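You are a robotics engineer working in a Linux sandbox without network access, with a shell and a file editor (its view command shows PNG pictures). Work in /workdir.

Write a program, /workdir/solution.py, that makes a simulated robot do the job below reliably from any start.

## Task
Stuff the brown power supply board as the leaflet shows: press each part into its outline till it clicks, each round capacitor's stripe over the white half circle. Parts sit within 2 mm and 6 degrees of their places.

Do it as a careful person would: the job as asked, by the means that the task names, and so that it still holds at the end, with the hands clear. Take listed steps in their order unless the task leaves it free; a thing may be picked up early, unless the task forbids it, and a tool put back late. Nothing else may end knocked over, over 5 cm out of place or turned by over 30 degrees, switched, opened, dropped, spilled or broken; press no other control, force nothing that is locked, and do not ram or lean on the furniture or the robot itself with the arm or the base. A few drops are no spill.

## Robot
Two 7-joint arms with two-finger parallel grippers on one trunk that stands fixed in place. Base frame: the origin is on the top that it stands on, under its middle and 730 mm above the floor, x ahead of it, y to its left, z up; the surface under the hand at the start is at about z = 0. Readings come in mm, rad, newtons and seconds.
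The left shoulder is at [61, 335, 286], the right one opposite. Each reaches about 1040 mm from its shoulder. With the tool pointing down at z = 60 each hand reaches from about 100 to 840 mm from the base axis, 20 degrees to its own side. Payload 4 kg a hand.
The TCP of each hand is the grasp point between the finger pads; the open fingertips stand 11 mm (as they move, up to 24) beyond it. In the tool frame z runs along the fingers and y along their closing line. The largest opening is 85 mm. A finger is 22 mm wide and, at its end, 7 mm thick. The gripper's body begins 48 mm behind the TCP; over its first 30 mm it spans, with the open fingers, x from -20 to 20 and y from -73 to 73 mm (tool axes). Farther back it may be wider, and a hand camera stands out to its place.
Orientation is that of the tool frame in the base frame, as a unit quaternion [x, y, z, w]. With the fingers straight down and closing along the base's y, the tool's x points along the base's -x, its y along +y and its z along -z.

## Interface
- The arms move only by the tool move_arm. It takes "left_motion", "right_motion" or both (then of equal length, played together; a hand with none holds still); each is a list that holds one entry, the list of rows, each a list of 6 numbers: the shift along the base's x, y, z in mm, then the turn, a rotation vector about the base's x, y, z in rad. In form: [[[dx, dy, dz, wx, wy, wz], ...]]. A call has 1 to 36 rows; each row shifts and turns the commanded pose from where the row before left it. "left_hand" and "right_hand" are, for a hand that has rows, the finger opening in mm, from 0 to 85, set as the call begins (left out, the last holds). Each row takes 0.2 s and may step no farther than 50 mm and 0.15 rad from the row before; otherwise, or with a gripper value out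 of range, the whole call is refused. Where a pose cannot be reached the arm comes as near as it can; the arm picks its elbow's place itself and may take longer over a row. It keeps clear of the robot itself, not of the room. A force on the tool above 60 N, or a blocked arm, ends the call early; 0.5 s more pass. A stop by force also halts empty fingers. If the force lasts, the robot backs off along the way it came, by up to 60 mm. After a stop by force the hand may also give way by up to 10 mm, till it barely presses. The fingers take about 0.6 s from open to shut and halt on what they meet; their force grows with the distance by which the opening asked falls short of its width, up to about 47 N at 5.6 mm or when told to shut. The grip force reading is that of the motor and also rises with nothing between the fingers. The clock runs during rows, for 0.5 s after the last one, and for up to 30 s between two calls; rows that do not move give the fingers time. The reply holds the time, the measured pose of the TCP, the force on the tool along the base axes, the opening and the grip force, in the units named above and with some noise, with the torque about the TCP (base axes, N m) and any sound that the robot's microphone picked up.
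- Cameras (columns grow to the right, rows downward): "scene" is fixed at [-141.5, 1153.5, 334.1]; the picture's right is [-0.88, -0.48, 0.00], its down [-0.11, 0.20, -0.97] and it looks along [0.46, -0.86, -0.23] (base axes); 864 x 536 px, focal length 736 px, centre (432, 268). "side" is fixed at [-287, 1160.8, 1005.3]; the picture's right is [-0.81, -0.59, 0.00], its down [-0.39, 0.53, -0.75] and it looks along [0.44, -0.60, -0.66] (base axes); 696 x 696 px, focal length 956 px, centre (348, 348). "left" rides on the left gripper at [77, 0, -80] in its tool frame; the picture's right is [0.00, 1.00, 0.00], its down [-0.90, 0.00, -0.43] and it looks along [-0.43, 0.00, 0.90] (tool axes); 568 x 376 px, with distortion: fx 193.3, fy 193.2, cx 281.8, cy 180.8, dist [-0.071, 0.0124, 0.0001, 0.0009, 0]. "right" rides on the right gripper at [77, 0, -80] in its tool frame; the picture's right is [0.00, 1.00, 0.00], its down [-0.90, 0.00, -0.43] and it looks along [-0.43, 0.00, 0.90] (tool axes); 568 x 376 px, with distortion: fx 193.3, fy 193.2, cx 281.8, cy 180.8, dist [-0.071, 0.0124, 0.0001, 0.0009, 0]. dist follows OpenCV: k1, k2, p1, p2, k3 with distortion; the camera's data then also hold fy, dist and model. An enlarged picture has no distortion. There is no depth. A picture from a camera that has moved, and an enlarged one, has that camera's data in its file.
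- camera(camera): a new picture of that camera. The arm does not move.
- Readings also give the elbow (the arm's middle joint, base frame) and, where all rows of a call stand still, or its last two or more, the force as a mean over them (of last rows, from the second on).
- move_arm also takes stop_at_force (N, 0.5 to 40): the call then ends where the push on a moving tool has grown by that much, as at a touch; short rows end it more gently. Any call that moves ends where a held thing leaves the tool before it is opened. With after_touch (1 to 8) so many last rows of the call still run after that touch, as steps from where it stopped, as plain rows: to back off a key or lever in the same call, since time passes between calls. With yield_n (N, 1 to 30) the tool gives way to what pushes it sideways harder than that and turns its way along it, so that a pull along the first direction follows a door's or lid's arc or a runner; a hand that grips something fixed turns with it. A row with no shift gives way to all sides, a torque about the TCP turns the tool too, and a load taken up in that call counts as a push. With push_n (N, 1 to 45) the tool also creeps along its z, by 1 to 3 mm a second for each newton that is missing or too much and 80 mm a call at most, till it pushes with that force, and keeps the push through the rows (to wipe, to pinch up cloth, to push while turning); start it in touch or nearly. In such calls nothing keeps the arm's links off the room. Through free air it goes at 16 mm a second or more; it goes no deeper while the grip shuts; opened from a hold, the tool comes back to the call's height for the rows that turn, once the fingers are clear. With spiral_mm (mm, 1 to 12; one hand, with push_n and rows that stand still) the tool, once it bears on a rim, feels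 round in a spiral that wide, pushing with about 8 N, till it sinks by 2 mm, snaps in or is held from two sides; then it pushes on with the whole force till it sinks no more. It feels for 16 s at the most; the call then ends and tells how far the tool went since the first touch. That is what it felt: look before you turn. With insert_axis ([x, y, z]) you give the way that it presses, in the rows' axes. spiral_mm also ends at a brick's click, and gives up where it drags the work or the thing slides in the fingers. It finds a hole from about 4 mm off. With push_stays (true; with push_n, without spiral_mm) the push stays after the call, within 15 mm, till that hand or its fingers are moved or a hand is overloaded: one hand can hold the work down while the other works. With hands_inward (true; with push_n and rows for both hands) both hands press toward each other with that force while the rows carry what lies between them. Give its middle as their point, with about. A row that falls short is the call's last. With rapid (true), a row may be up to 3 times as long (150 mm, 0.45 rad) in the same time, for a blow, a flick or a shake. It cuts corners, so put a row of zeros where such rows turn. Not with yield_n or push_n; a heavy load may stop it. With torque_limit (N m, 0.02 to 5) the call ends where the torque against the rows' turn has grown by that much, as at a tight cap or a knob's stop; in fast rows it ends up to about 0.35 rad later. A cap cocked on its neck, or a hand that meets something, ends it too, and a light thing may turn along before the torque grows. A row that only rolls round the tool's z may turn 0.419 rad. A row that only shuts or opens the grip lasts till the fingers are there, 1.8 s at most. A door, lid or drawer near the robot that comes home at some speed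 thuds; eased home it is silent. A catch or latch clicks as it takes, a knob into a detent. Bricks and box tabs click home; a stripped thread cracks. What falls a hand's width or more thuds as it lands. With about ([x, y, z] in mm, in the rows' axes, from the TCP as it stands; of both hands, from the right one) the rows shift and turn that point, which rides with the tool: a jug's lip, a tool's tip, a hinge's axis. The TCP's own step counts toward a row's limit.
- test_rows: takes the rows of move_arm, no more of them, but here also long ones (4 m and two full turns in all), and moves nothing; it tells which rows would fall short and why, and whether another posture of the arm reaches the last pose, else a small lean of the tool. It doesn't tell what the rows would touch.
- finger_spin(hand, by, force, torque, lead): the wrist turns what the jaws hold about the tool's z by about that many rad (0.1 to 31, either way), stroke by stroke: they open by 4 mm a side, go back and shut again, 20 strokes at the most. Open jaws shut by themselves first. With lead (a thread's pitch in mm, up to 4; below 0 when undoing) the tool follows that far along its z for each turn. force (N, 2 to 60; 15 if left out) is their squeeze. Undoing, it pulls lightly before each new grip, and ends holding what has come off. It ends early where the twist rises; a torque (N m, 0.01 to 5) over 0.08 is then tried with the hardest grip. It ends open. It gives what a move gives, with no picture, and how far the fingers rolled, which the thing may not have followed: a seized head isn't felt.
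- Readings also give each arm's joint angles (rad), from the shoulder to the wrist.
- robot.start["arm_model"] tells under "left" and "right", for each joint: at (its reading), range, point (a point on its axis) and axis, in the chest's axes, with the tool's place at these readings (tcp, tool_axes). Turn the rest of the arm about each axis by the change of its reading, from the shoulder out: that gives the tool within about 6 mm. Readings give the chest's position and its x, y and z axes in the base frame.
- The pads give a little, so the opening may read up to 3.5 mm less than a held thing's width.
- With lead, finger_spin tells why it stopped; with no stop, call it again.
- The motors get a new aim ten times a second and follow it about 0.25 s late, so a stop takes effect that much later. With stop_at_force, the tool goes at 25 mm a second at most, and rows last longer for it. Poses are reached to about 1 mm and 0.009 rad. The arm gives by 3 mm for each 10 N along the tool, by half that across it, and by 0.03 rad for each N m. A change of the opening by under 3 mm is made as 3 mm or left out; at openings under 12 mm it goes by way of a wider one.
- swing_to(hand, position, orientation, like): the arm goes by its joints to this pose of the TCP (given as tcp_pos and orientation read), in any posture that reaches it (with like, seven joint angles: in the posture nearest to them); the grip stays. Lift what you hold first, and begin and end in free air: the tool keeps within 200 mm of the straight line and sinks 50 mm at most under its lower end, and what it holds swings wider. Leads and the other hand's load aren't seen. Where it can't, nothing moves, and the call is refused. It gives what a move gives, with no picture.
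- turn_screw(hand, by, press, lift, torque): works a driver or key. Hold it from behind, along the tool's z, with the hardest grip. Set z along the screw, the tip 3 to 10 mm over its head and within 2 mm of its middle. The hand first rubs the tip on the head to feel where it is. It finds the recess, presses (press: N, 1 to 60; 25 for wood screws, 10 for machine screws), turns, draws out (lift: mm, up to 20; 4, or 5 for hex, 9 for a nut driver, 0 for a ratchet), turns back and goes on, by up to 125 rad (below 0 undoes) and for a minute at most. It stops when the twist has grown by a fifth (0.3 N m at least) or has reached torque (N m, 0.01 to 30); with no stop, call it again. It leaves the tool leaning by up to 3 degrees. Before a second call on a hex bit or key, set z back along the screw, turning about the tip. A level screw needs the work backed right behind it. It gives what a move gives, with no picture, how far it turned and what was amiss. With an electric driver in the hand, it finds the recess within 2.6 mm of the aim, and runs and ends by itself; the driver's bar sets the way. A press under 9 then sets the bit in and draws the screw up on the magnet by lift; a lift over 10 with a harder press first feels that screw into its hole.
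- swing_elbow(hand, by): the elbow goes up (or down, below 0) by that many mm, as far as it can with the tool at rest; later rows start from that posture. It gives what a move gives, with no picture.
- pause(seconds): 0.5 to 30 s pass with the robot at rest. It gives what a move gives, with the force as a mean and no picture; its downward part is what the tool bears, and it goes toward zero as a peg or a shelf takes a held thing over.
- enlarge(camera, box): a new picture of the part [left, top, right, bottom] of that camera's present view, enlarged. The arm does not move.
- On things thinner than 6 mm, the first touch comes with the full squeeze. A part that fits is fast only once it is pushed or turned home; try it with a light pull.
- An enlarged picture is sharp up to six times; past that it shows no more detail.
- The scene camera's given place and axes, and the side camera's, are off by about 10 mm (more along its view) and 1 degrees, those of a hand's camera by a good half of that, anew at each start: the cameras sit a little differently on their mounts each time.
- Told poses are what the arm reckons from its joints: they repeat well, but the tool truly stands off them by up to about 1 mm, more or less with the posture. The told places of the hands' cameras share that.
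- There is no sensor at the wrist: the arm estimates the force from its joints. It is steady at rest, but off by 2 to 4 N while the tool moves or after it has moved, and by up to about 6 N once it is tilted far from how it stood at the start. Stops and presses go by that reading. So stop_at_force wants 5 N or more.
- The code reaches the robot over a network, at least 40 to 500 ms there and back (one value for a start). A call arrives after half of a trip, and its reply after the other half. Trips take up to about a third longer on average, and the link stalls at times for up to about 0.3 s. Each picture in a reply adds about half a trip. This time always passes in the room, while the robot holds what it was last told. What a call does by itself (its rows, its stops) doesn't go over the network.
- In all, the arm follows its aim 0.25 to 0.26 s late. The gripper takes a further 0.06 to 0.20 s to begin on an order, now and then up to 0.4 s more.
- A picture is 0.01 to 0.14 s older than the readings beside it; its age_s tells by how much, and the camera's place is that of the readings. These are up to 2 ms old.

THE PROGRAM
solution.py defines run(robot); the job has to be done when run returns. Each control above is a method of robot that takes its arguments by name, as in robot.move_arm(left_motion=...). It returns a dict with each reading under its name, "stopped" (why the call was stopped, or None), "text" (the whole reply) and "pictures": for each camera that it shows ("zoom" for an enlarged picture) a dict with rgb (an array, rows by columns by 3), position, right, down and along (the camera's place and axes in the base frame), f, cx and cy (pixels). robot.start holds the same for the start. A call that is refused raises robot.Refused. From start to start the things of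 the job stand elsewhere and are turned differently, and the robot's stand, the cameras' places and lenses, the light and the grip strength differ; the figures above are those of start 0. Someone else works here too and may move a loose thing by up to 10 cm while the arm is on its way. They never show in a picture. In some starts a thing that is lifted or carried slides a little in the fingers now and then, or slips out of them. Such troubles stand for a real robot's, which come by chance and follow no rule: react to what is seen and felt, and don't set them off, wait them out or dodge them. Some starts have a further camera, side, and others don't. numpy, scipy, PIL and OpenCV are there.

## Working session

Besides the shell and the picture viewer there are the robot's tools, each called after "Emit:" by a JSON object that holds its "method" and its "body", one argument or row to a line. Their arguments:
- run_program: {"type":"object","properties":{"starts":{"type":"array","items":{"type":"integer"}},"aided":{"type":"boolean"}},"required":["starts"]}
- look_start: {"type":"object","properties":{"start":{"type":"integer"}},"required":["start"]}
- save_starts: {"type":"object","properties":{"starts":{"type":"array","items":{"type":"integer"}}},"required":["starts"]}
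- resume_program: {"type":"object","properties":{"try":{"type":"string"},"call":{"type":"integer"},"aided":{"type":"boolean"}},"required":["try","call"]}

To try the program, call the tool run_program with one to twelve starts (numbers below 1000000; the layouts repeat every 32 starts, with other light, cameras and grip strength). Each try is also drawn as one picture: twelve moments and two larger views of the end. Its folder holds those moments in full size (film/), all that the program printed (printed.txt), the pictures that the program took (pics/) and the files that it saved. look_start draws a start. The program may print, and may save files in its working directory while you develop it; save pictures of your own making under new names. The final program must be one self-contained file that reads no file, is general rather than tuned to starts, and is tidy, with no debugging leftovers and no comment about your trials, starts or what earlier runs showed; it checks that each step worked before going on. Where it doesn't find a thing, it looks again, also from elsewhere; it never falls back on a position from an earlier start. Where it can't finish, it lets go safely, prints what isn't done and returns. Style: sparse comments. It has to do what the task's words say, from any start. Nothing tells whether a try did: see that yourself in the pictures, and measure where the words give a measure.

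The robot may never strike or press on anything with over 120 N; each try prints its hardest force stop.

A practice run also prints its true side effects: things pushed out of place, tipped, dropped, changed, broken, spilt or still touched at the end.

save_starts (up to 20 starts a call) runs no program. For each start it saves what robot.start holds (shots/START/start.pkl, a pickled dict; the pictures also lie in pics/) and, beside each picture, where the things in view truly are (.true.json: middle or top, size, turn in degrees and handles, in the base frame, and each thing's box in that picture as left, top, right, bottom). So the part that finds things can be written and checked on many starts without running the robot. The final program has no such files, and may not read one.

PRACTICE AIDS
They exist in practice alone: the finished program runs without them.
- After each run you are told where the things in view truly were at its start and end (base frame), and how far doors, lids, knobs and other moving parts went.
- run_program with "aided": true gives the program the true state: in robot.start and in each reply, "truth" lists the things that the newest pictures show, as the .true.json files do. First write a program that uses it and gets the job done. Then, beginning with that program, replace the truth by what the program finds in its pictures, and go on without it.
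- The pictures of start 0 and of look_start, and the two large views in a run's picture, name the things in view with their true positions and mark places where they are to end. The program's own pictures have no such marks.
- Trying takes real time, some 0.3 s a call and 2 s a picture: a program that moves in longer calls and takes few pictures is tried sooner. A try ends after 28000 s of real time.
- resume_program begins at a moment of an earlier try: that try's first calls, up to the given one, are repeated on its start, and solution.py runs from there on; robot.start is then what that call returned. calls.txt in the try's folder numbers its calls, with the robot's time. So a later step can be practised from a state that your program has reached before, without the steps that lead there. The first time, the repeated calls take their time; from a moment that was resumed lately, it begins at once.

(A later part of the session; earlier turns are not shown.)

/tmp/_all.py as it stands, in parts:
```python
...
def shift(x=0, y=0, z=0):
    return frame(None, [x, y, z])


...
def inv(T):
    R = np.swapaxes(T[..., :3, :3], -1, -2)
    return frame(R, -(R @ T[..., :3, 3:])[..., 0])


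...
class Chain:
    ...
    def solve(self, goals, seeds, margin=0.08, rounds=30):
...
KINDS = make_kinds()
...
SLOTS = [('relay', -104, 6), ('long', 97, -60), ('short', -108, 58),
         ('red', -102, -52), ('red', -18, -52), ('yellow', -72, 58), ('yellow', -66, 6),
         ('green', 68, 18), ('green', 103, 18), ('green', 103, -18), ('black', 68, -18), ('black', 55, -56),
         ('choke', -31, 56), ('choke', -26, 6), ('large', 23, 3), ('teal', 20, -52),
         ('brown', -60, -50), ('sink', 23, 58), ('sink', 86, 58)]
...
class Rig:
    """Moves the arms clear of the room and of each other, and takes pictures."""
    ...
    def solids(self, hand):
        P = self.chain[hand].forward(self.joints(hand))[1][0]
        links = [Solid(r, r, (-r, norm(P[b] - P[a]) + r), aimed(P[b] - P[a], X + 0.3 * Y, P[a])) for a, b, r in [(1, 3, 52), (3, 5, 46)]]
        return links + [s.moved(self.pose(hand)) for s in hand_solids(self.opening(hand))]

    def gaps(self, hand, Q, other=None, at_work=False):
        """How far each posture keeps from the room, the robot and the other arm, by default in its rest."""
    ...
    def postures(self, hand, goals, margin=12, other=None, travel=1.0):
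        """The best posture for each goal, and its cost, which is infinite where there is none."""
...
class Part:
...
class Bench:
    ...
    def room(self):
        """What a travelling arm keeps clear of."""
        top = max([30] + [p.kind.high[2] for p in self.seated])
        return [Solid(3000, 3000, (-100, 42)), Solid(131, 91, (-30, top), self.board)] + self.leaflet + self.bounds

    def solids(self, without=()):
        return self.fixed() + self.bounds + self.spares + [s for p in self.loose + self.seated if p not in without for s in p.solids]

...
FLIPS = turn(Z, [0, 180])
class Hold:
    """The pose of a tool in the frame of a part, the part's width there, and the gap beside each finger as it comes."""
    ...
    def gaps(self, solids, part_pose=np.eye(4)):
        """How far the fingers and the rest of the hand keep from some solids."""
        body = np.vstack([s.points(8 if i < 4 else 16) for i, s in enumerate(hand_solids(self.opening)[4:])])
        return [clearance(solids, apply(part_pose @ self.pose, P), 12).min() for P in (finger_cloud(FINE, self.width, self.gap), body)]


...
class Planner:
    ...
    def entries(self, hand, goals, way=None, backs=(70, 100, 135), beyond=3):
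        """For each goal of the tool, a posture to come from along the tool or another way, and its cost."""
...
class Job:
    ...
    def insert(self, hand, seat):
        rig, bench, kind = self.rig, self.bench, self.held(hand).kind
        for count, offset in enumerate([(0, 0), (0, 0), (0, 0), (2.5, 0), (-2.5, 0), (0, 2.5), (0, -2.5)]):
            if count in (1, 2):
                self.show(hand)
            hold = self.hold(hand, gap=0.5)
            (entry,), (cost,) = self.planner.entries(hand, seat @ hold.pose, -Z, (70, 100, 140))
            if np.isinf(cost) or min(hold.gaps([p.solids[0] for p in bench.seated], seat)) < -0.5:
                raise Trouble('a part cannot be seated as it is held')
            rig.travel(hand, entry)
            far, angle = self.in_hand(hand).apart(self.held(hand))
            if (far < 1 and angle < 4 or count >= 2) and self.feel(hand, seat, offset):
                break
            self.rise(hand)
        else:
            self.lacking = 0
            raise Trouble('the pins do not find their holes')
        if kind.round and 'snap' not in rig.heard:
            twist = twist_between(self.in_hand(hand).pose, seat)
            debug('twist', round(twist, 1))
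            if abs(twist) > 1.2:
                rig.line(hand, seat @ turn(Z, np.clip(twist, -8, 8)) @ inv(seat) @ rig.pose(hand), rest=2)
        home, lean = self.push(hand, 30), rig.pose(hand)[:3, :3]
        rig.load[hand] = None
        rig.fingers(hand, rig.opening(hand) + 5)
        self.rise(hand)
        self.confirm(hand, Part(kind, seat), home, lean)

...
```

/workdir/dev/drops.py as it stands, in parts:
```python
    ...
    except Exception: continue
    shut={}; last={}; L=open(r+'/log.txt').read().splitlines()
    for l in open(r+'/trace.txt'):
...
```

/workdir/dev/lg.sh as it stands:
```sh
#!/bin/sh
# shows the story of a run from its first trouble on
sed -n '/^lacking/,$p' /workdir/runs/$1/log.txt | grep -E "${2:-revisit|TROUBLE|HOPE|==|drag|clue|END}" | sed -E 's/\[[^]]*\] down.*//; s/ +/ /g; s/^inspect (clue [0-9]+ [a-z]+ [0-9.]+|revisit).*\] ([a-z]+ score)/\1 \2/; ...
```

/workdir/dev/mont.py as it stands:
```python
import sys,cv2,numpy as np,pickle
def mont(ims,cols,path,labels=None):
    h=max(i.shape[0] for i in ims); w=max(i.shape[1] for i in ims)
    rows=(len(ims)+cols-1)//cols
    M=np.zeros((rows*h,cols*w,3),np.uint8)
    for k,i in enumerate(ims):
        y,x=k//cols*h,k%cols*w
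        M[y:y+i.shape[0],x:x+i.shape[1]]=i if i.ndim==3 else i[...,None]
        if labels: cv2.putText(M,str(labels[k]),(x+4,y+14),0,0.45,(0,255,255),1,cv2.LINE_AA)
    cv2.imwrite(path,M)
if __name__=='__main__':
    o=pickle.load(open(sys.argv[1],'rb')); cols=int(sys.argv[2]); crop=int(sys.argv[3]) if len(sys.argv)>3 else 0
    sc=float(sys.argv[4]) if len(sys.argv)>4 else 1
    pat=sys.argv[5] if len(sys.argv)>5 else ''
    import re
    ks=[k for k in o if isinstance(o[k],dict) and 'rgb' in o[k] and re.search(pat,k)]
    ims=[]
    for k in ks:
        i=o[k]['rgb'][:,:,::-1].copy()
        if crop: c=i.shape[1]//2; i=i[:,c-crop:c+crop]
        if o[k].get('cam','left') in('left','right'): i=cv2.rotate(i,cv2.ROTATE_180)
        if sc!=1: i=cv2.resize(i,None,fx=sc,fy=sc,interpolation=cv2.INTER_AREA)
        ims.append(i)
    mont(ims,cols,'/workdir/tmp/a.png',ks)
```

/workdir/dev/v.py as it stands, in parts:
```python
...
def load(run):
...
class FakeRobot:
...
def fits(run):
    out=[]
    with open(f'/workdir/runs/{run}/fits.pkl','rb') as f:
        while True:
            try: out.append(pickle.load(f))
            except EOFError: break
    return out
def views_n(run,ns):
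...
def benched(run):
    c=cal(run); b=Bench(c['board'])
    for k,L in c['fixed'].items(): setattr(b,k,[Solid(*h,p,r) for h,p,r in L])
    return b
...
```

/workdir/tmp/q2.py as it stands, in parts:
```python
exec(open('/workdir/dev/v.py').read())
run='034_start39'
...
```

```bash
cd /workdir && cat src/d_rig.py
```

```text
# The robot

MOUNT = aimed([-0.4305, 0, 0.9026], [-0.9026, 0, -0.4305], [77, 0, -80])
HAND_BALLS = np.array([(0, 0, 6, 24), (0, 22, -28, 28), (0, -22, -28, 28), (0, 42, -70, 33), (0, -42, -70, 33),
                       (0, 0, -115, 44), (81, 0, -98, 28), (-45, 0, -100, 27), (58, 24, -154, 32),
                       (58, -24, -154, 32)], float)
ARM_RADII = np.r_[np.full(7, 56), np.full(6, 48), np.full(4, 45)]
FRAME_SOLIDS = [Solid(46, 46, (0, 80), radius=46), Solid((-135, 68), 30, (76, 103)),
                Solid(17, 17, (0, 900), shift(-12, 0, 90) @ turn(Y, -14)),
                Solid(49, 49, (0, 230), shift(60, 330), 49), Solid(49, 49, (0, 230), shift(60, -330), 49)]
KEEP_OFF = FRAME_SOLIDS + [FRAME_SOLIDS[2].moved(np.eye(4), 26)]
SWIVELS = np.array([0, 0.35, -0.35, 0.75, -0.75])


def fingertip(opening):
    return np.sqrt(57.5 ** 2 - (37 - (85.4 - opening) / 2) ** 2) - 33


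def finger_solids(opening):
    tip, h = fingertip(opening), opening / 2
    return [Solid(x, (side * (h + near), side * (h + far)), (tip - top, tip - end))
            for x, near, far, top, end in [(11, 0, 7, 38, 0), (8, 7, 13.5, 40, 6), (14, 0, 33, 55, 38)]
            for side in (1, -1)]


def hand_solids(opening):
    return finger_solids(opening) + [
        Solid(19, opening / 2 + 41 - 0.1 * opening, (-55, fingertip(opening) - 55)),
        Solid(20, 62 + 0.14 * opening, (-100, -55)), Solid(39, 39, (-260, -100), radius=39),
        Solid((62, 100), 17, (-116, -81)), Solid((36, 72), 10, (-126, -103)),
        Solid((-57, -33), 18, (-121, -81)), Solid((35, 81), 46, (-169, -139))]


class Rig:
    """Moves the arms clear of the room and of each other, and takes pictures."""

    def __init__(self, robot):
        self.robot, self.state, self.heard = robot, robot.start, ''
        self.chain = {h: Chain(robot.start['arm_model'][h], robot.start['chest position']) for h in HANDS}
        self.mount = {h: MOUNT for h in HANDS}
        self.lens = {h: robot.start['pictures'][h] for h in HANDS}
        self.white = {h: np.ones(3) for h in HANDS}
        self.room, self.load, self.focus = [], {h: None for h in HANDS}, np.array([350, 200, 0])
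        self.rest = {h: self.chain[h].sign * [side * 0.75, 0.1, 0, 2.0, 0, 1.04, 0] for h, side in zip(HANDS, (1, -0.3))}

    def pose(self, hand):
        return frame(Rot.from_quat(self.state[hand + '_orientation']).as_matrix(), self.state[hand + '_tcp_pos'])

    def joints(self, hand):
        return np.array(self.state[hand + '_joint angles'])

    def force(self, hand):
        return np.array(self.state[hand + '_contact_force'])

    def opening(self, hand):
        return self.state[hand + '_grip_width']

    def call(self, name, **arguments):
        self.state = getattr(self.robot, name)(**arguments)
        trace(name, arguments, self.state)
        self.heard += ''.join(line for line in self.state['text'].lower().splitlines() if 'heard' in line)
        for hand in HANDS:
            if self.load[hand]:
                self.focus = self.pose(hand)[:3, 3]
            if self.opening(hand) < 4:
                self.load[hand] = None
        return self.state['stopped']

    def holding(self, hand):
        """The part in a hand, in the tool's frame."""
        if self.load[hand] is None:
            raise Trouble('a part slipped out')
        return self.load[hand]

    def rows(self, hand, rows, opening=None, **options):
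        if opening is not None:
            options[hand + '_hand'] = float(np.clip(opening, 0, 85))
        return self.call('move_arm', **{hand + '_motion': [np.asarray(rows, float).tolist()]}, **options)

    def step(self, hand, by, pace=40, rest=1, **options):
        by = np.r_[by, np.zeros(6 - len(by))]
        count = int(min(36 - rest, max(1, np.ceil(norm(by[:3]) / pace), np.ceil(norm(by[3:]) / 0.12))))
        return self.rows(hand, [by / count] * count + [np.zeros(6)] * rest, **options)

    def line(self, hand, goal, pace=40, rest=1, **options):
        now = self.pose(hand)
        by = np.r_[goal[:3, 3] - now[:3, 3], rotvec(goal[:3, :3] @ now[:3, :3].T)]
        return self.step(hand, by, pace, rest, **options)

    def fingers(self, hand, opening, rest=4):
        return self.rows(hand, np.zeros((rest, 6)), opening)

    def balls(self, hand, Q):
        T, P, _ = self.chain[hand].forward(Q)
        links = [P[:, a, None] + np.linspace(0, 1, n, endpoint=last)[:, None] * (P[:, b] - P[:, a])[:, None]
                 for a, b, n, last in [(1, 3, 7, False), (3, 5, 6, False), (5, 6, 4, True)]]
        load = self.load[hand]
        balls = np.vstack([HAND_BALLS, HAND_BALLS[0] if load is None else np.r_[load.middle, load.kind.reach]])
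        return np.concatenate(links + [apply(T, balls[:, :3])], 1), np.r_[ARM_RADII, balls[:, 3]]

    def solids(self, hand):
        P = self.chain[hand].forward(self.joints(hand))[1][0]
        links = [Solid(r, r, (-r, norm(P[b] - P[a]) + r), aimed(P[b] - P[a], X + 0.3 * Y, P[a])) for a, b, r in [(1, 3, 52), (3, 5, 46)]]
        return links + [s.moved(self.pose(hand)) for s in hand_solids(self.opening(hand))]

    def gaps(self, hand, Q, other=None, at_work=False):
        """How far each posture keeps from the room, the robot and the other arm, by default in its rest."""
        P, r = self.balls(hand, Q)
        arm, bulk = np.s_[2:len(ARM_RADII) if at_work else None], np.r_[13:len(ARM_RADII), len(ARM_RADII) + 3:len(r) - 1]
        gap = np.minimum((clearance(self.room + KEEP_OFF, P[:, arm], 120) - r[arm]).min(1),
                         (clearance(FRAME_SOLIDS, P[:, bulk], 120) - r[bulk]).min(1))
        gap = np.minimum(gap, (norm(P[:, :5, None] - P[:, None, 13:], axis=3) - r[:5, None] - r[13:]).min((1, 2)))
        beside, radii = self.balls(OTHER[hand], self.rest[OTHER[hand]] if other is None else other)
        return np.minimum(gap, (norm(P[:, :, None] - beside[0], axis=3) - r[:, None] - radii).min((1, 2)) - 10)

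    def postures(self, hand, goals, margin=12, other=None, travel=1.0):
        """The best posture for each goal, and its cost, which is infinite where there is none."""
        chain, goals = self.chain[hand], np.reshape(goals, (-1, 4, 4))
        Q = chain.guesses(goals, SWIVELS)
        cost = 2.5 * np.abs(SWIVELS).repeat(2) + np.tile([0, 2.5], len(SWIVELS))
        cost = cost + travel * np.abs(Q - self.joints(hand)).max(2)
        edge = np.minimum(Q - chain.low, chain.high - Q)
        cost = cost + 6 * np.maximum(0.35 - edge, 0).sum(2) + 4 * np.maximum(0.3 - np.abs(Q[..., 5]), 0)
        i, j = np.nonzero(edge.min(2) > 0.03)
        fine = np.zeros(cost.shape, bool)
        if len(i):
            Q[i, j], ok = chain.solve(goals[i], Q[i, j], rounds=7)
            fine[i, j] = ok & (self.gaps(hand, Q[i, j], other) > margin)
        cost[~fine] = np.inf
        return Q[np.arange(len(Q)), cost.argmin(1)], cost.min(1)

    def follow(self, hand, q, goal):
        """The postures on a straight line of the tool from a posture to a goal, or None if it can't follow it."""
        chain = self.chain[hand]
        begin = chain.forward(q)[0][0]
        far, angle = apart(begin, goal)
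        path = [q]
        for T in between(begin, goal, np.linspace(0, 1, int(max(far / 30, angle / 10)) + 2)[1:]):
            q, ok = chain.solve(T, path[-1], margin=0.04, rounds=8)
            if not ok[0]:
                return None
            path.append(q[0])

    def route(self, hand, goal, margin=22):
        chain, start, other = self.chain[hand], self.joints(hand), self.joints(OTHER[hand])
        ends = np.array([start, goal])
        slack = np.minimum(self.gaps(hand, ends, other) - 4, margin)

        def free(a, b):
            Q = np.linspace(a, b, int(np.abs(a - b).max() / 0.05) + 3)
            away = np.abs(Q[:, None] - ends).max(2)
            return (self.gaps(hand, Q, other) > np.minimum((slack + 40 * away).min(1), margin)).all()

        if free(start, goal):
            return [goal]
        seeds = np.repeat([start, goal, ends.mean(0)], 4, 0)
        raised = chain.forward(seeds)[0]
        raised[:, :3, 3] += np.tile([(0, 0, 50), (0, 0, 130), (-60, 0, 220), (60, 0, 220)], (3, 1))
        nodes = np.vstack([ends, chain.solve(raised, seeds)[0]])
        for spread in (0, 0.3, 0.6):
            more = nodes[RANDOM.integers(len(nodes), size=int(spread * 80))]
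            more = np.clip(more + RANDOM.normal(0, spread, more.shape), chain.low + 0.1, chain.high - 0.1)
            nodes = np.vstack([nodes, more])
            nodes = nodes[(np.arange(len(nodes)) < 2) | (self.gaps(hand, nodes, other) > slack.min())]
            length, checked = norm(nodes[:, None] - nodes, axis=2) + 0.5, set()
            for _ in range(120):
                total, before = dijkstra(length, indices=0, return_predecessors=True)
                if np.isinf(total[1]):
                    break
                way = [1]
                while way[0]:
                    way.insert(0, before[way[0]])
                for edge in zip(way, way[1:]):
                    if edge not in checked and not free(*nodes[list(edge)]):
                        length[edge] = 0
                        break
                    checked.add(edge)
                else:
                    return list(nodes[way[1:]])
        return None

    def swing(self, hand, goal, depth=0):
        chain, start = self.chain[hand], self.joints(hand)
        path = chain.forward(np.linspace(start, goal, 15))[0]
        P = path[:, :3, 3]
        wide = P[[0, -1], 2].min() - P[:, 2].min() > 25 or norm(P - np.linspace(P[0], P[-1], 15), axis=1).max() > 130
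        if not wide or depth > 2:
            try:
                return self.call('swing_to', hand=hand, position=P[-1].tolist(), like=goal.tolist(),
                                 orientation=Rot.from_matrix(path[-1, :3, :3]).as_quat().tolist())
            except self.robot.Refused as refusal:
                debug('refused', hand, start, goal, refusal)
                if depth > 1:
                    return next(filter(None, (self.line(hand, T, rest=0) for T in path[2::4])), None)
        return self.swing(hand, (start + goal) / 2, depth + 1) or self.swing(hand, goal, depth + 1)

    def park(self, hand):
        """Sends an arm to its rest, and first the other one if that is in its way."""
        for h in [hand] if self.route(hand, self.rest[hand]) else [OTHER[hand], hand]:
            self.travel(h, self.rest[h], shove=False)

    def travel(self, hand, q, shove=True):
        """Goes to a posture through free air. The other arm makes room if it is empty."""
        goal, other = self.chain[hand].forward(q)[0][0], OTHER[hand]
        if np.abs(q - self.joints(hand)).max() < 0.02:
            return
        shove, Q = shove and self.load[other] is None, np.linspace(self.joints(hand), q, 12)[2:]
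        blocked = shove and (self.gaps(hand, Q, self.joints(other)) < np.minimum(self.gaps(hand, Q), 45) - 1).any()
        way = None if blocked else self.route(hand, q)
        if way is None and shove:
            self.park(other)
            way = self.route(hand, q)
        if way is None:
            debug('noway', hand, self.joints(hand).tolist(), q.round(3).tolist(), self.joints(other).tolist(), [self.load[h] is not None for h in HANDS])
            raise Trouble(f'the {hand} arm finds no free way')
        for posture in way:
            stopped = self.swing(hand, posture)
            if stopped:
                raise Trouble(f'the {hand} arm was stopped: {stopped}')
        far, angle = apart(self.pose(hand), goal)
        if far > 8 or angle > 3:
            raise Trouble(f'the {hand} arm fell short')

    def reach(self, hand, goals, extra=0):
        """Goes to the cheapest of some poses, and tells which."""
        Q, cost = self.postures(hand, goals)
        cost = cost + extra
        best = np.argmin(cost)
        if np.isinf(cost[best]):
            raise Trouble(f'the {hand} arm does not reach there')
        self.travel(hand, Q[best])
        return best

    def viewpoints(self, hand, target, sights, distance, rolls=range(0, 360, 30)):
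        """Tool poses from which the hand's camera looks at a point along given lines of sight."""
        sights = unit(np.reshape(sights, (-1, 3)))
        cameras = aimed(sights, X + 0.3 * Y, target - distance * sights)
        return (cameras[:, None] @ turn(Z, np.array(rolls)) @ turn(X, -14) @ inv(self.mount[hand])).reshape(-1, 4, 4)

    def picture(self, hand, box=None):
        reply = self.robot.camera(camera=hand) if box is None else self.robot.enlarge(camera=hand, box=box)
        data = reply['pictures'][hand if box is None else 'zoom']
        axes = Rot.from_matrix(np.stack([data['right'], data['down'], data['along']], 1)).as_matrix()
        tool = frame(axes @ MOUNT[:3, :3].T, self.pose(hand)[:3, 3])
        view = View(data['rgb'], data['f'], (data['cx'], data['cy']), tool @ self.mount[hand], data.get('dist'))
        view.hand, view.tool, view.white = hand, tool, self.white[hand]
        view.solids = self.solids(hand) + self.solids(OTHER[hand]) + FRAME_SOLIDS
        record(view, reply)
        return view

    def close_ups(self, hand, P, zoom=6):
        """Enlarged pictures that together cover some points."""
        lens = self.lens[hand]
        wide = View(lens['rgb'], lens['f'], (lens['cx'], lens['cy']), self.pose(hand) @ self.mount[hand], lens.get('dist'))
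        size = np.array(wide.rgb.shape[1::-1])
        pixels, half = np.clip(wide.pixels(P), 0, size), size / zoom / 2
        spans = []
        for low, high, h, limit in zip(pixels.min(0), pixels.max(0), half, size):
            count = int(np.ceil((high - low - 0.15 * h) / (1.85 * h)))
            middles = np.linspace(low + h, high - h, count) if count > 1 else [(low + high) / 2]
            spans.append(np.clip(middles, h, limit - h))
        return [self.picture(hand, [int(round(v)) for v in (*(m - half), *(m + half))]) for m in grid(*spans)]

    def glance(self, hand, place, reach):
        far = norm(place - apply(self.pose(hand), self.mount[hand][:3, 3]))
        return self.close_ups(hand, place[None], zoom=min(6, 0.85 * far / (reach + 10)))[0]
```

```bash
cd /workdir && export OMP_NUM_THREADS=1 OPENBLAS_NUM_THREADS=1; cat > tmp/q4.py <<'E'
exec(open('/workdir/dev/v.py').read())
import re
for run in sorted(glob.glob('/workdir/runs/02[68]_*')+glob.glob('/workdir/runs/034_*')):
    L=open(run+'/log.txt').read().splitlines(); run=os.path.basename(run)
    for i,l in enumerate(L):
        if 'cannot be seated' not in l: continue
        m=[x for x in L[:i] if x.startswith('measure')][-1]; hand=m.split()[1]; n=int(m.split('#')[1].split()[0])
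        head=[x for x in L[:i] if x.startswith('==')][-1]; slot=eval(head[3:head.index(')')+1])
        f=[f for f in fits(run) if f[1]==n][-1]; own=views_n(run,[f[5][-1][0]])[f[5][-1][0]]
        kind=KINDS[f[2]]; load=inv(own.tool)@f[3]
        b=benched(run); b.seated=[Part(KINDS[s[0]],b.seat(s)) for s in SLOTS[:SLOTS.index(slot)]]
        rig=Rig(FakeRobot(0)); rig.room=b.room(); pl=Planner(rig,b); rig.load[hand]=Part(kind,load)
        w=float([x for x in L[:i] if x.startswith('grip')][-1].split()[3])
        hold=Hold(inv(load),w+0.3,0,0.5,hand=hand)
        out=[]
        for flip in FLIPS[:2-kind.keyed]:
            seat=b.seat(slot)@flip
            (e,),(c,)=pl.entries(hand,seat@hold.pose,-Z,(70,100,140))
            T=seat@hold.pose
            out.append('cost %.1f gaps %s z %s y %s'%(c,np.round(hold.gaps([p.solids[0] for p in b.seated],seat),1),T[:3,2].round(2),T[:3,1].round(2)))
        print(run,slot,hand,b.board[:2,3].round(),'\n   '+'\n   '.join(out))
E
python3 tmp/q4.py
```

```text
026_start10 ('relay', -104, 6) right [321. 210.] 
   cost inf gaps [12. 12.] z [ 1.   -0.01  0.  ] y [ 0.01  1.   -0.01]
026_start14 ('green', 68, 18) right [271. 459.] 
   cost 4.3 gaps [12. 12.] z [ 0.07  0.13 -0.99] y [-0.87  0.49  0.01]
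026_start7 ('red', -18, -52) left [322. 410.] 
   cost inf gaps [12. 12.] z [ 0.02 -0.15 -0.99] y [ 1.   -0.    0.02]
   cost inf gaps [12. 12.] z [-0.02  0.15 -0.99] y [-1.    0.    0.02]
028_start34 ('brown', -60, -50) left [321. 210.] 
   cost inf gaps [12. 12.] z [ 0.01 -0.03 -1.  ] y [-0.85 -0.53  0.01]
028_start35 ('relay', -104, 6) right [321. 310.] 
   cost inf gaps [12. 12.] z [ 0.01  0.27 -0.96] y [-1.    0.   -0.01]
028_start37 ('red', -18, -52) left [321. 410.] 
   cost inf gaps [12. 12.] z [ 0.02 -0.17 -0.99] y [ 1.   -0.01  0.03]
   cost inf gaps [12. 12.] z [-0.02  0.16 -0.99] y [-1.    0.01  0.02]
028_start37 ('teal', 20, -52) right [321. 410.] 
   cost inf gaps [12. 12.] z [-0.    0.14 -0.99] y [ 1.   -0.01 -0.  ]
028_start40 ('yellow', -66, 6) right [321. 310.] 
   cost inf gaps [12. 12.] z [-0.03  0.15 -0.99] y [ 1.    0.02 -0.03]
   cost inf gaps [12. 12.] z [ 0.03 -0.15 -0.99] y [-1.   -0.02 -0.03]
028_start46 ('green', 68, 18) right [271. 460.] 
   cost inf gaps [12. 12.] z [ 0.07  0.12 -0.99] y [-0.87  0.5  -0.  ]
034_start39 ('brown', -60, -50) left [321. 410.] 
   cost inf gaps [10.3 12. ] z [ 0.03  0.02 -1.  ] y [ 0.55 -0.84 -0.  ]
```

```bash
cd /workdir && export OMP_NUM_THREADS=1 OPENBLAS_NUM_THREADS=1; cat > tmp/q5.py <<'E'
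s=open('/workdir/tmp/q4.py').read()
s=s.replace("            T=seat@hold.pose\n","""            T=seat@hold.pose
            for back in (70,100,140):
                G=shift(z=back)@T
                Q,cc=rig.postures(hand,G,margin=-99,travel=0.2)
                ends,ok=rig.chain[hand].solve(shift(z=-3)@T,Q,rounds=12)
                out.append('  back %d cost %.1f gap %.1f | ok %s dq %.2f elbow %.2f gap %.1f q %s'%(back,cc[0],rig.gaps(hand,Q)[0],ok[0],np.abs(ends-Q).max(),ends[0,3],rig.gaps(hand,ends,at_work=True)[0],ends[0].round(2)))
            out.append('  ')
""").replace("FLIPS[:2-kind.keyed]","FLIPS[:1]")
exec(s)
E
python3 tmp/q5.py | grep -v "^ *$"
```

```text
026_start10 ('relay', -104, 6) right [321. 210.] 
     back 70 cost 0.3 gap -76.9 | ok True dq 0.18 elbow 0.65 gap -76.8 q [1.67 1.66 0.   0.65 1.49 1.65 0.84]
     back 100 cost 0.3 gap -76.9 | ok True dq 0.24 elbow 0.65 gap -76.8 q [1.67 1.66 0.01 0.65 1.49 1.65 0.84]
     back 140 cost 0.3 gap -76.9 | ok True dq 0.32 elbow 0.65 gap -76.9 q [1.67 1.66 0.01 0.65 1.49 1.65 0.84]
   cost inf gaps [12. 12.] z [ 1.   -0.01  0.  ] y [ 0.01  1.   -0.01]
026_start14 ('green', 68, 18) right [271. 459.] 
     back 70 cost 1.9 gap 35.5 | ok True dq 0.20 elbow 0.50 gap 59.4 q [ 1.27  1.23 -0.    0.5   0.03  1.26  2.92]
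     back 100 cost 2.9 gap 34.6 | ok True dq 0.33 elbow 0.50 gap 59.4 q [ 1.27  1.23 -0.    0.5   0.03  1.26  2.92]
     back 140 cost inf gap 38.5 | ok True dq 0.50 elbow 0.50 gap 59.4 q [ 1.27  1.24 -0.01  0.5   0.03  1.26  2.92]
   cost 4.3 gaps [12. 12.] z [ 0.07  0.13 -0.99] y [-0.87  0.49  0.01]
026_start7 ('red', -18, -52) left [322. 410.] 
     back 70 cost 1.5 gap 33.3 | ok False dq 0.34 elbow 2.45 gap 64.0 q [-0.87  0.44 -0.31  2.45 -0.02  0.34 -0.96]
     back 100 cost 1.1 gap 63.3 | ok False dq 0.47 elbow 2.45 gap 64.0 q [-0.87  0.44 -0.31  2.45 -0.01  0.34 -0.97]
     back 140 cost 0.6 gap 64.0 | ok False dq 0.63 elbow 2.45 gap 64.0 q [-0.88  0.44 -0.32  2.45  0.    0.34 -0.98]
   cost inf gaps [12. 12.] z [ 0.02 -0.15 -0.99] y [ 1.   -0.    0.02]
028_start34 ('brown', -60, -50) left [321. 210.] 
     back 70 cost 2.0 gap 35.3 | ok False dq 1.24 elbow 2.45 gap 64.0 q [-0.63  0.64 -1.24  2.45  0.97  0.72 -0.35]
     back 100 cost 1.6 gap 64.0 | ok False dq 1.25 elbow 2.45 gap 64.0 q [-0.64  0.65 -1.24  2.45  0.97  0.72 -0.35]
     back 140 cost 1.1 gap 64.0 | ok False dq 1.25 elbow 2.45 gap 64.0 q [-0.64  0.65 -1.25  2.45  0.98  0.73 -0.36]
   cost inf gaps [12. 12.] z [ 0.01 -0.03 -1.  ] y [-0.85 -0.53  0.01]
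028_start35 ('relay', -104, 6) right [321. 310.] 
     back 70 cost 1.5 gap 33.2 | ok True dq 0.19 elbow 0.50 gap 58.0 q [ 1.18  1.25 -0.01  0.5  -0.1   1.14 -2.73]
     back 100 cost 2.4 gap 20.8 | ok True dq 0.30 elbow 0.50 gap 58.0 q [ 1.18  1.25 -0.01  0.5  -0.1   1.14 -2.73]
     back 140 cost inf gap 20.3 | ok True dq 0.50 elbow 0.50 gap 58.0 q [ 1.18  1.25 -0.01  0.5  -0.09  1.14 -2.73]
   cost inf gaps [12. 12.] z [ 0.01  0.27 -0.96] y [-1.    0.   -0.01]
028_start37 ('red', -18, -52) left [321. 410.] 
     back 70 cost 1.5 gap 33.3 | ok False dq 0.34 elbow 2.45 gap 64.0 q [-0.84  0.44 -0.24  2.45 -0.14  0.35 -0.8 ]
     back 100 cost 1.1 gap 63.3 | ok False dq 0.47 elbow 2.45 gap 64.0 q [-0.84  0.44 -0.24  2.45 -0.14  0.35 -0.81]
     back 140 cost 0.6 gap 64.0 | ok False dq 0.63 elbow 2.45 gap 64.0 q [-0.85  0.44 -0.26  2.45 -0.12  0.34 -0.83]
   cost inf gaps [12. 12.] z [ 0.02 -0.17 -0.99] y [ 1.   -0.01  0.03]
028_start37 ('teal', 20, -52) right [321. 410.] 
     back 70 cost 0.8 gap 14.9 | ok True dq 0.20 elbow 0.50 gap 38.4 q [ 1.27  1.23 -0.    0.5  -0.04  1.28  0.31]
     back 100 cost 1.8 gap 8.5 | ok True dq 0.35 elbow 0.50 gap 38.4 q [ 1.27  1.23 -0.01  0.5  -0.04  1.28  0.31]
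     back 140 cost inf gap 3.0 | ok True dq 0.50 elbow 0.50 gap 38.4 q [ 1.27  1.23 -0.01  0.5  -0.04  1.28  0.31]
   cost inf gaps [12. 12.] z [-0.    0.14 -0.99] y [ 1.   -0.01 -0.  ]
028_start40 ('yellow', -66, 6) right [321. 310.] 
     back 70 cost 1.1 gap 25.1 | ok True dq 0.21 elbow 0.46 gap 57.1 q [ 1.17  1.26 -0.    0.46 -0.09  1.3   0.44]
     back 100 cost inf gap 10.1 | ok True dq 0.46 elbow 0.46 gap 57.1 q [ 1.17  1.26 -0.01  0.46 -0.09  1.3   0.44]
     back 140 cost inf gap 14.3 | ok True dq 0.46 elbow 0.46 gap 57.0 q [ 1.17  1.26 -0.01  0.46 -0.09  1.3   0.44]
   cost inf gaps [12. 12.] z [-0.03  0.15 -0.99] y [ 1.    0.02 -0.03]
028_start46 ('green', 68, 18) right [271. 460.] 
     back 70 cost 2.0 gap 35.5 | ok True dq 0.20 elbow 0.48 gap 58.9 q [ 1.28  1.24 -0.    0.48  0.04  1.28  2.9 ]
     back 100 cost 3.3 gap 34.5 | ok True dq 0.37 elbow 0.48 gap 58.9 q [ 1.28  1.24 -0.    0.48  0.04  1.28  2.9 ]
     back 140 cost inf gap 39.8 | ok True dq 0.48 elbow 0.48 gap 58.9 q [ 1.28  1.24 -0.01  0.48  0.04  1.28  2.9 ]
   cost inf gaps [12. 12.] z [ 0.07  0.12 -0.99] y [-0.87  0.5  -0.  ]
034_start39 ('brown', -60, -50) left [321. 410.] 
     back 70 cost 1.5 gap 35.3 | ok False dq 0.32 elbow 2.45 gap 64.0 q [-0.8   0.35 -0.26  2.45  0.27  0.34 -0.29]
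     back 100 cost 1.2 gap 64.0 | ok False dq 0.45 elbow 2.45 gap 64.0 q [-0.8   0.35 -0.26  2.45  0.28  0.34 -0.29]
     back 140 cost 0.6 gap 64.0 | ok False dq 0.61 elbow 2.45 gap 64.0 q [-0.81  0.35 -0.28  2.45  0.29  0.34 -0.3 ]
   cost inf gaps [10.3 12. ] z [ 0.03  0.02 -1.  ] y [ 0.55 -0.84 -0.  ]
```

```bash
cd /workdir && for s in 36 38 41 42 43 44 45 46 47; do echo "--- $s $(grep ^lacking runs/034_start$s/log.txt | cut -c1-80)"; dev/lg.sh 034_start$s "TROUBLE|HOPE|drag|clue|SNAG|slide|pull|END|seated False|noway|refused" | cut -c1-120; done
```

```text
--- 36 lacking [] # 376 t 683.7
seated False score 1.37 lead 1.37 [ 0.57 0.33 -0.04] 0.3 twist -0.2 #460
TROUBLE 1218 a grip missed
clue 1 red 3.58 red score 0.99 lead 0.22 3 [484.83 638.82 5.78] [-0.01 1. -0.01] 1241
noway right [-0.183, 0.101, 0.052, 2.0, -0.012, 1.042, 0.016] [2.416, 1.38, 0.291, 2.418, 1.288, 1.184, 1.213] [0.297, 0
SNAG [-0.7 -0.2 3.1] [0. 0. 1.]
 slide [25. -0.04 0. ] [ 9.1 -0.1 -0.2]
 slide [50. -0.08 0. ] [48.8 -0.4 3.2]
refused right [ 1.1 1.4 0.18 0.03 -0.29 1.48 0.47] [ 0.73 0.91 0.1 0.47 -0.38 1.77 -0.38] it found no way there; nothing
refused left [ 0.74 0.55 0.01 1.76 0.09 1.08 -1.28] [ 0.31 0.67 0. 1.9 -1.04 1.19 1.51] it found no way there; nothing m
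noway right [-0.197, 0.099, 0.028, 2.002, -0.002, 1.04, 0.002] [2.457, 1.473, 0.241, 2.451, 1.089, 1.076, -2.322] [0.407
noway right [-0.197, 0.099, 0.028, 2.002, -0.002, 1.04, 0.002] [2.449, 1.355, 0.298, 2.421, 1.258, 1.176, 1.25] [0.407, 
seated False score 0.71 lead 0.71 [-0.16 -0.69 0.19] 1.9 twist 0.1 #1399
refused right [ 1.06 0.76 -0.48 1.52 0.15 1.43 2.73] [ 0.31 0.54 0. 1.83 -0.66 1.2 -1.67] it found no way there; nothing
END 19 cpu 197.602316983 time 2889.3
--- 38 lacking [] # 352 t 646.9
TROUBLE 1216 a grip missed
clue 1 yellow 2.42 yellow score 0.87 lead 0.14 3 [182. -8.56 6.17] [ 0. -1. -0.01] 1252
SNAG [0. 0. 0.1] [0. 0. 1.]
 slide [25. 0.01 -0. ] [ 0.3 -0.1 0.1]
 slide [50. 0.01 -0. ] [0. 0.1 0. ]
 slide [75. 0.02 -0. ] [0. 0.1 0. ]
 slide [100. 0.03 -0. ] [ 0. -0.1 0. ]
 slide [-25. -0.01 0. ] [-0.6 -0.1 0. ]
 slide [-50. -0.01 0. ] [-0.3 0. 0. ]
 slide [-75. -0.02 0. ] [-0.1 -0.2 0.1]
 slide [-100. -0.03 0. ] [-0.2 -0.2 0.1]
 slide [-125. -0.04 0. ] [-0.3 0. 0.2]
 pull 20 [0.2 0. 1. ] [ 4.8 -0.1 -13.4]
 pull 20 [0.2 0.1 2.1] [ 5.4 0. -16.3]
 pull 20 [-0.1 0.9 10.1] [1.2 0.6 0.1]
noway right [-0.159, 0.098, 0.07, 2.002, -0.007, 1.04, 0.009] [2.407, 1.441, 0.275, 2.44, 1.289, 1.171, 1.136] [0.38, 0.
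noway left [-0.737, 0.096, 0.012, 2.004, 0.0, 1.037, 0.002] [1.576, 1.086, -0.394, 1.671, 1.365, 1.952, 1.072] [0.798, 0
noway left [-0.693, 0.099, 0.065, 2.0, -0.007, 1.042, 0.01] [1.571, 1.092, -0.392, 1.673, 1.37, 1.948, 1.066] [0.794, 0.
END 19 cpu 174.500350882 time 2835.6
--- 41 lacking [] # 344 t 582.4
TROUBLE 758 a grip missed
clue 1 cream 2.15 long score 1.02 lead 0.23 3 [174.54 521.09 5.12] [-0. 1. -0.02] 801
END 19 cpu 158.333680405 time 2729.8
--- 42 lacking ['long'] # 393 t 883.1
noway right [0.283, 0.764, 0.0, 1.295, -0.389, 1.855, 0.675] [2.407, 1.429, 0.278, 2.445, 1.295, 1.164, 1.14] [0.445, 0.
noway right [0.283, 0.764, 0.0, 1.295, -0.389, 1.855, 0.675] [2.639, 1.357, 0.685, 2.411, 0.916, 0.653, -2.78] [0.445, 0
refused right [ 0.05 0.3 -0.06 2.36 -1.21 0.82 -2.34] [1.19 1.15 0. 0.47 0.04 1.53 0.38] it found no way there; nothing 
clue 1 cream 2.12 long score 1.05 lead 0.30 3 [364.96 586.71 5.08] [-0. 1. -0.01] 1106
TROUBLE 1138 the left arm was SLIP
clue 1 cream 2.13 long score 1.02 lead 0.24 3 [369.4 389.67 18.11] [ 0. -1. -0.01] 1175
TROUBLE 1401 a part slipped out
clue 1 red 3.50 red score 1.10 lead 0.28 3 [538.28 531.49 11.43] [1. 0.01 0. ] 1433
TROUBLE 1472 a grip missed
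clue 1 red 3.19 red score 1.05 lead 0.24 3 [567.09 601.86 11.42] [1. 0. 0.] 1504
TROUBLE 2646 a part slipped out
clue 1 dark 1.45 black score 1.03 lead 0.23 3 [375.89 -40.22 6.31] [ 1. -0.1 0.01] 2685
noway left [-0.705, 0.101, 0.045, 1.998, -0.002, 1.042, -0.002] [1.565, 1.032, -0.411, 1.582, 1.271, 1.874, 2.201] [0.18
TROUBLE 3398 the left arm was SLIP
clue 1 any 1.33 sink score 0.93 lead 0.12 3 [318.05 -66.15 7.54] [-0. 1. -0.01] 3433
TROUBLE 3602 the left arm was SLIP
clue 1 any 1.37 sink score 1.07 lead 0.15 3 [399.94 -31.76 7.51] [ 0. 1. -0.] 3638
END 19 cpu 235.031643748 time 3786.7
--- 43 lacking [] # 320 t 581.4
refused right [ 0.55 0.46 -0.12 1.9 -0.86 0.71 2.56] [ 1.26 1.08 -0. 0.67 -0.11 1.07 -2.8 ] it found no way there; nothi
refused right [ 1.01 0.88 -0.05 1.09 0.04 1.17 1.24] [ 0.59 0.48 0. 2.08 -1.37 0.72 -0.96] it found no way there; nothin
TROUBLE 1428 the right arm was SLIP
clue 1 yellow 2.46 yellow score 0.97 lead 0.12 3 [264.21 195.38 6.24] [ 0. -1. -0.02] 1451
refused right [ 0.44 0.67 -0.05 1.72 -0.96 1.14 -1.7 ] [ 1.2 1.07 -0. 0.64 -0. 1.43 1.94] it found no way there; nothing
refused right [ 0.46 0.7 -0.1 1.6 -0.8 1.15 2.78] [ 1.16 1.08 -0. 0.71 -0.21 0.94 -2.65] it found no way there; nothing 
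END 19 cpu 166.333853576 time 2905.6
--- 44 lacking [] # 350 t 755.5
noway right [-0.175, 0.098, 0.051, 2.002, -0.002, 1.04, 0.005] [2.456, 1.47, 0.267, 2.435, 1.112, 1.077, -2.298] [0.532,
noway right [-0.175, 0.098, 0.051, 2.002, -0.002, 1.04, 0.005] [2.425, 1.387, 0.289, 2.395, 1.256, 1.183, 1.245] [0.532,
TROUBLE 1627 the left arm was SLIP
clue 1 green 1.49 green score 1.03 lead 0.15 3 [315.29 -37.13 8.09] [ 0.45 -0.89 0. ] 1663
TROUBLE 2002 a part slipped out
clue 1 cream 1.26 green score 0.72 lead 0.21 3 [324.6 -37.9 8.13] [-0.21 -0.98 0.01] 2038
TROUBLE 2465 the left arm was SLIP
clue 1 copper 2.05 choke score 0.81 lead 0.58 3 [392.85 385.01 9.03] [ 0. -1. -0.03] 2491
TROUBLE 2648 a grip missed
clue 1 dark 0.64 choke score 0.94 lead 0.65 3 [435.75 320.44 9.04] [-0. -1. -0.04] 2688
refused left [ 0.37 0.56 0.69 2.3 0.08 1.07 -2.6 ] [ 0.36 0.36 0.42 2.09 -0.52 1.53 -0.32] it found no way there; nothin
refused left [ 0.34 0.36 0.4 2.09 -0.52 1.52 -0.33] [ 0.2 0.82 0. 2.09 -1.39 1.32 2.5 ] it found no way there; nothing m
TROUBLE 3338 a part slipped out
clue 1 dark 1.10 sink score 0.30 lead 0.00 3 [248.63 122.16 42.46] [-0.74 0.67 0.01] 3373
clue 2 any 2.18 sink score 0.90 lead 0.06 3 [ 279.2 -221.75 7.52] [-0. 1. -0.] 3408
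TROUBLE 3498 the right arm was SLIP
clue 1 any 1.79 sink score 0.92 lead 0.09 3 [243.22 87.19 7.55] [-0. 1. -0.01] 3535
END 19 cpu 218.341762645 time 3658.2
--- 45 lacking ['red'] # 377 t 675.8
noway right [1.035, -0.086, -0.079, 2.197, 0.583, 0.752, 1.019] [2.439, 1.408, 0.283, 2.402, 1.251, 1.162, 1.235] [0.248
noway right [1.035, -0.086, -0.079, 2.197, 0.583, 0.752, 1.019] [2.464, 1.468, 0.268, 2.433, 1.095, 1.078, -2.271] [0.24
noway right [1.035, -0.086, -0.079, 2.197, 0.583, 0.752, 1.019] [1.652, 1.07, 0.001, 1.461, 0.919, 1.882, 1.091] [0.248,
noway right [-0.173, 0.099, 0.058, 2.002, -0.005, 1.04, 0.01] [2.438, 1.406, 0.284, 2.398, 1.251, 1.165, 1.24] [0.539, 0
clue 1 dark 1.08 black score 0.06 lead 0.05 3 [518.48 -58.72 5.25] [ 0.45 0.86 -0.25] 1231
clue 1 red 3.06 red score 0.89 lead 0.20 3 [-20.61 419.03 5.75] [0. 1. 0.] 1298
seated False score 1.02 lead 1.02 [ 1.36 -0.47 0.33] 0.6 twist -0.3 #1538
END 19 cpu 216.83166134 time 2930.8
--- 46 lacking [] # 389 t 752.8
TROUBLE 802 a part does not lie as it did
TROUBLE 1110 the right arm was SLIP
clue 1 cream 2.16 long score 0.95 lead 0.20 3 [216.36 249.37 5.1 ] [ 0. 1. -0.01] 1135
noway right [-0.141, 0.094, 0.096, 2.007, -0.014, 1.035, 0.017] [1.593, 1.174, -0.361, 1.408, 1.448, 1.962, 1.304] [0.64
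TROUBLE 1618 a part slipped out
clue 1 red 2.67 red score 0.97 lead 0.20 3 [420.71 562.91 5.79] [-0. 1. -0.01] 1643
TROUBLE 1877 the left arm was SLIP
clue 1 yellow 2.48 yellow score 0.95 lead 0.12 3 [315.79 229.88 6.46] [ 0.03 1. -0.01] 1911
refused right [ 0.79 0.97 -0.1 0.95 -0.45 1.46 1.81] [ 1.28 1.18 -0. 0.39 0.04 1.41 2.91] it found no way there; nothing
refused right [ 1.13 0.84 -0.04 1.15 0.01 1.15 1.28] [ 0.73 0.42 0. 2.19 -1.76 0.5 -0.71] it found no way there; nothing
TROUBLE 2812 the right arm was SLIP
clue 1 copper 1.91 choke score 0.99 lead 0.65 3 [ 10.11 220.26 9.02] [-0. 1. -0.03] 2844
noway right [-0.204, 0.099, 0.021, 2.002, -0.002, 1.038, 0.0] [1.172, 0.966, -0.952, 1.445, 0.837, 1.126, 2.66] [-0.846,
TROUBLE 2853 the right arm finds no free way
TROUBLE 3036 the right arm was SLIP
clue 1 copper 1.47 choke score 0.96 lead 0.56 3 [171.71 268.99 9.04] [-0. -1. -0.03] 3073
noway right [-0.159, 0.099, 0.068, 2.0, -0.005, 1.044, 0.002] [1.568, 1.034, -0.409, 1.637, 1.444, 1.902, 0.712] [0.641,
noway right [-0.159, 0.099, 0.068, 2.0, -0.005, 1.044, 0.002] [1.591, 1.158, -0.359, 1.411, 1.449, 1.962, 1.319] [0.641,
noway right [-0.159, 0.099, 0.068, 2.0, -0.005, 1.044, 0.002] [1.572, 1.182, -0.376, 1.312, 1.382, 1.887, 2.503] [0.641,
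noway right [-0.159, 0.099, 0.068, 2.0, -0.005, 1.044, 0.002] [1.602, 1.239, -0.361, 1.423, 1.416, 1.902, 2.866] [0.641,
noway right [-0.159, 0.099, 0.068, 2.0, -0.005, 1.044, 0.002] [1.52, 0.981, -0.426, 1.508, 1.184, 1.876, -0.875] [0.641,
noway right [-0.159, 0.099, 0.068, 2.0, -0.005, 1.044, 0.002] [1.57, 1.108, -0.391, 1.462, 1.208, 1.931, -1.458] [0.641,
noway right [-0.148, 0.099, 0.087, 2.002, -0.014, 1.042, 0.012] [1.595, 1.169, -0.359, 1.408, 1.446, 1.962, 1.309] [0.63
TROUBLE 3587 the left arm was SLIP
clue 1 any 1.24 sink score 1.05 lead 0.07 3 [216.66 36.82 20.55] [-0.01 1. -0.01] 3634
END 19 cpu 243.616854317 time 3745.4
--- 47 lacking [] # 349 t 676.4
refused left [-1.28 0.51 -0.71 2.23 0.2 1.05 2.7 ] [ 0.48 0.6 0. 1.72 -0.72 1.17 -1.82] it found no way there; nothing m
TROUBLE 1778 a part does not lie as it did
noway left [-0.663, 0.101, 0.098, 2.0, -0.014, 1.044, 0.014] [1.724, 1.054, 0.001, 1.436, 0.964, 1.849, 0.349] [0.756, 0
END 19 cpu 165.149763341 time 2850.5
```

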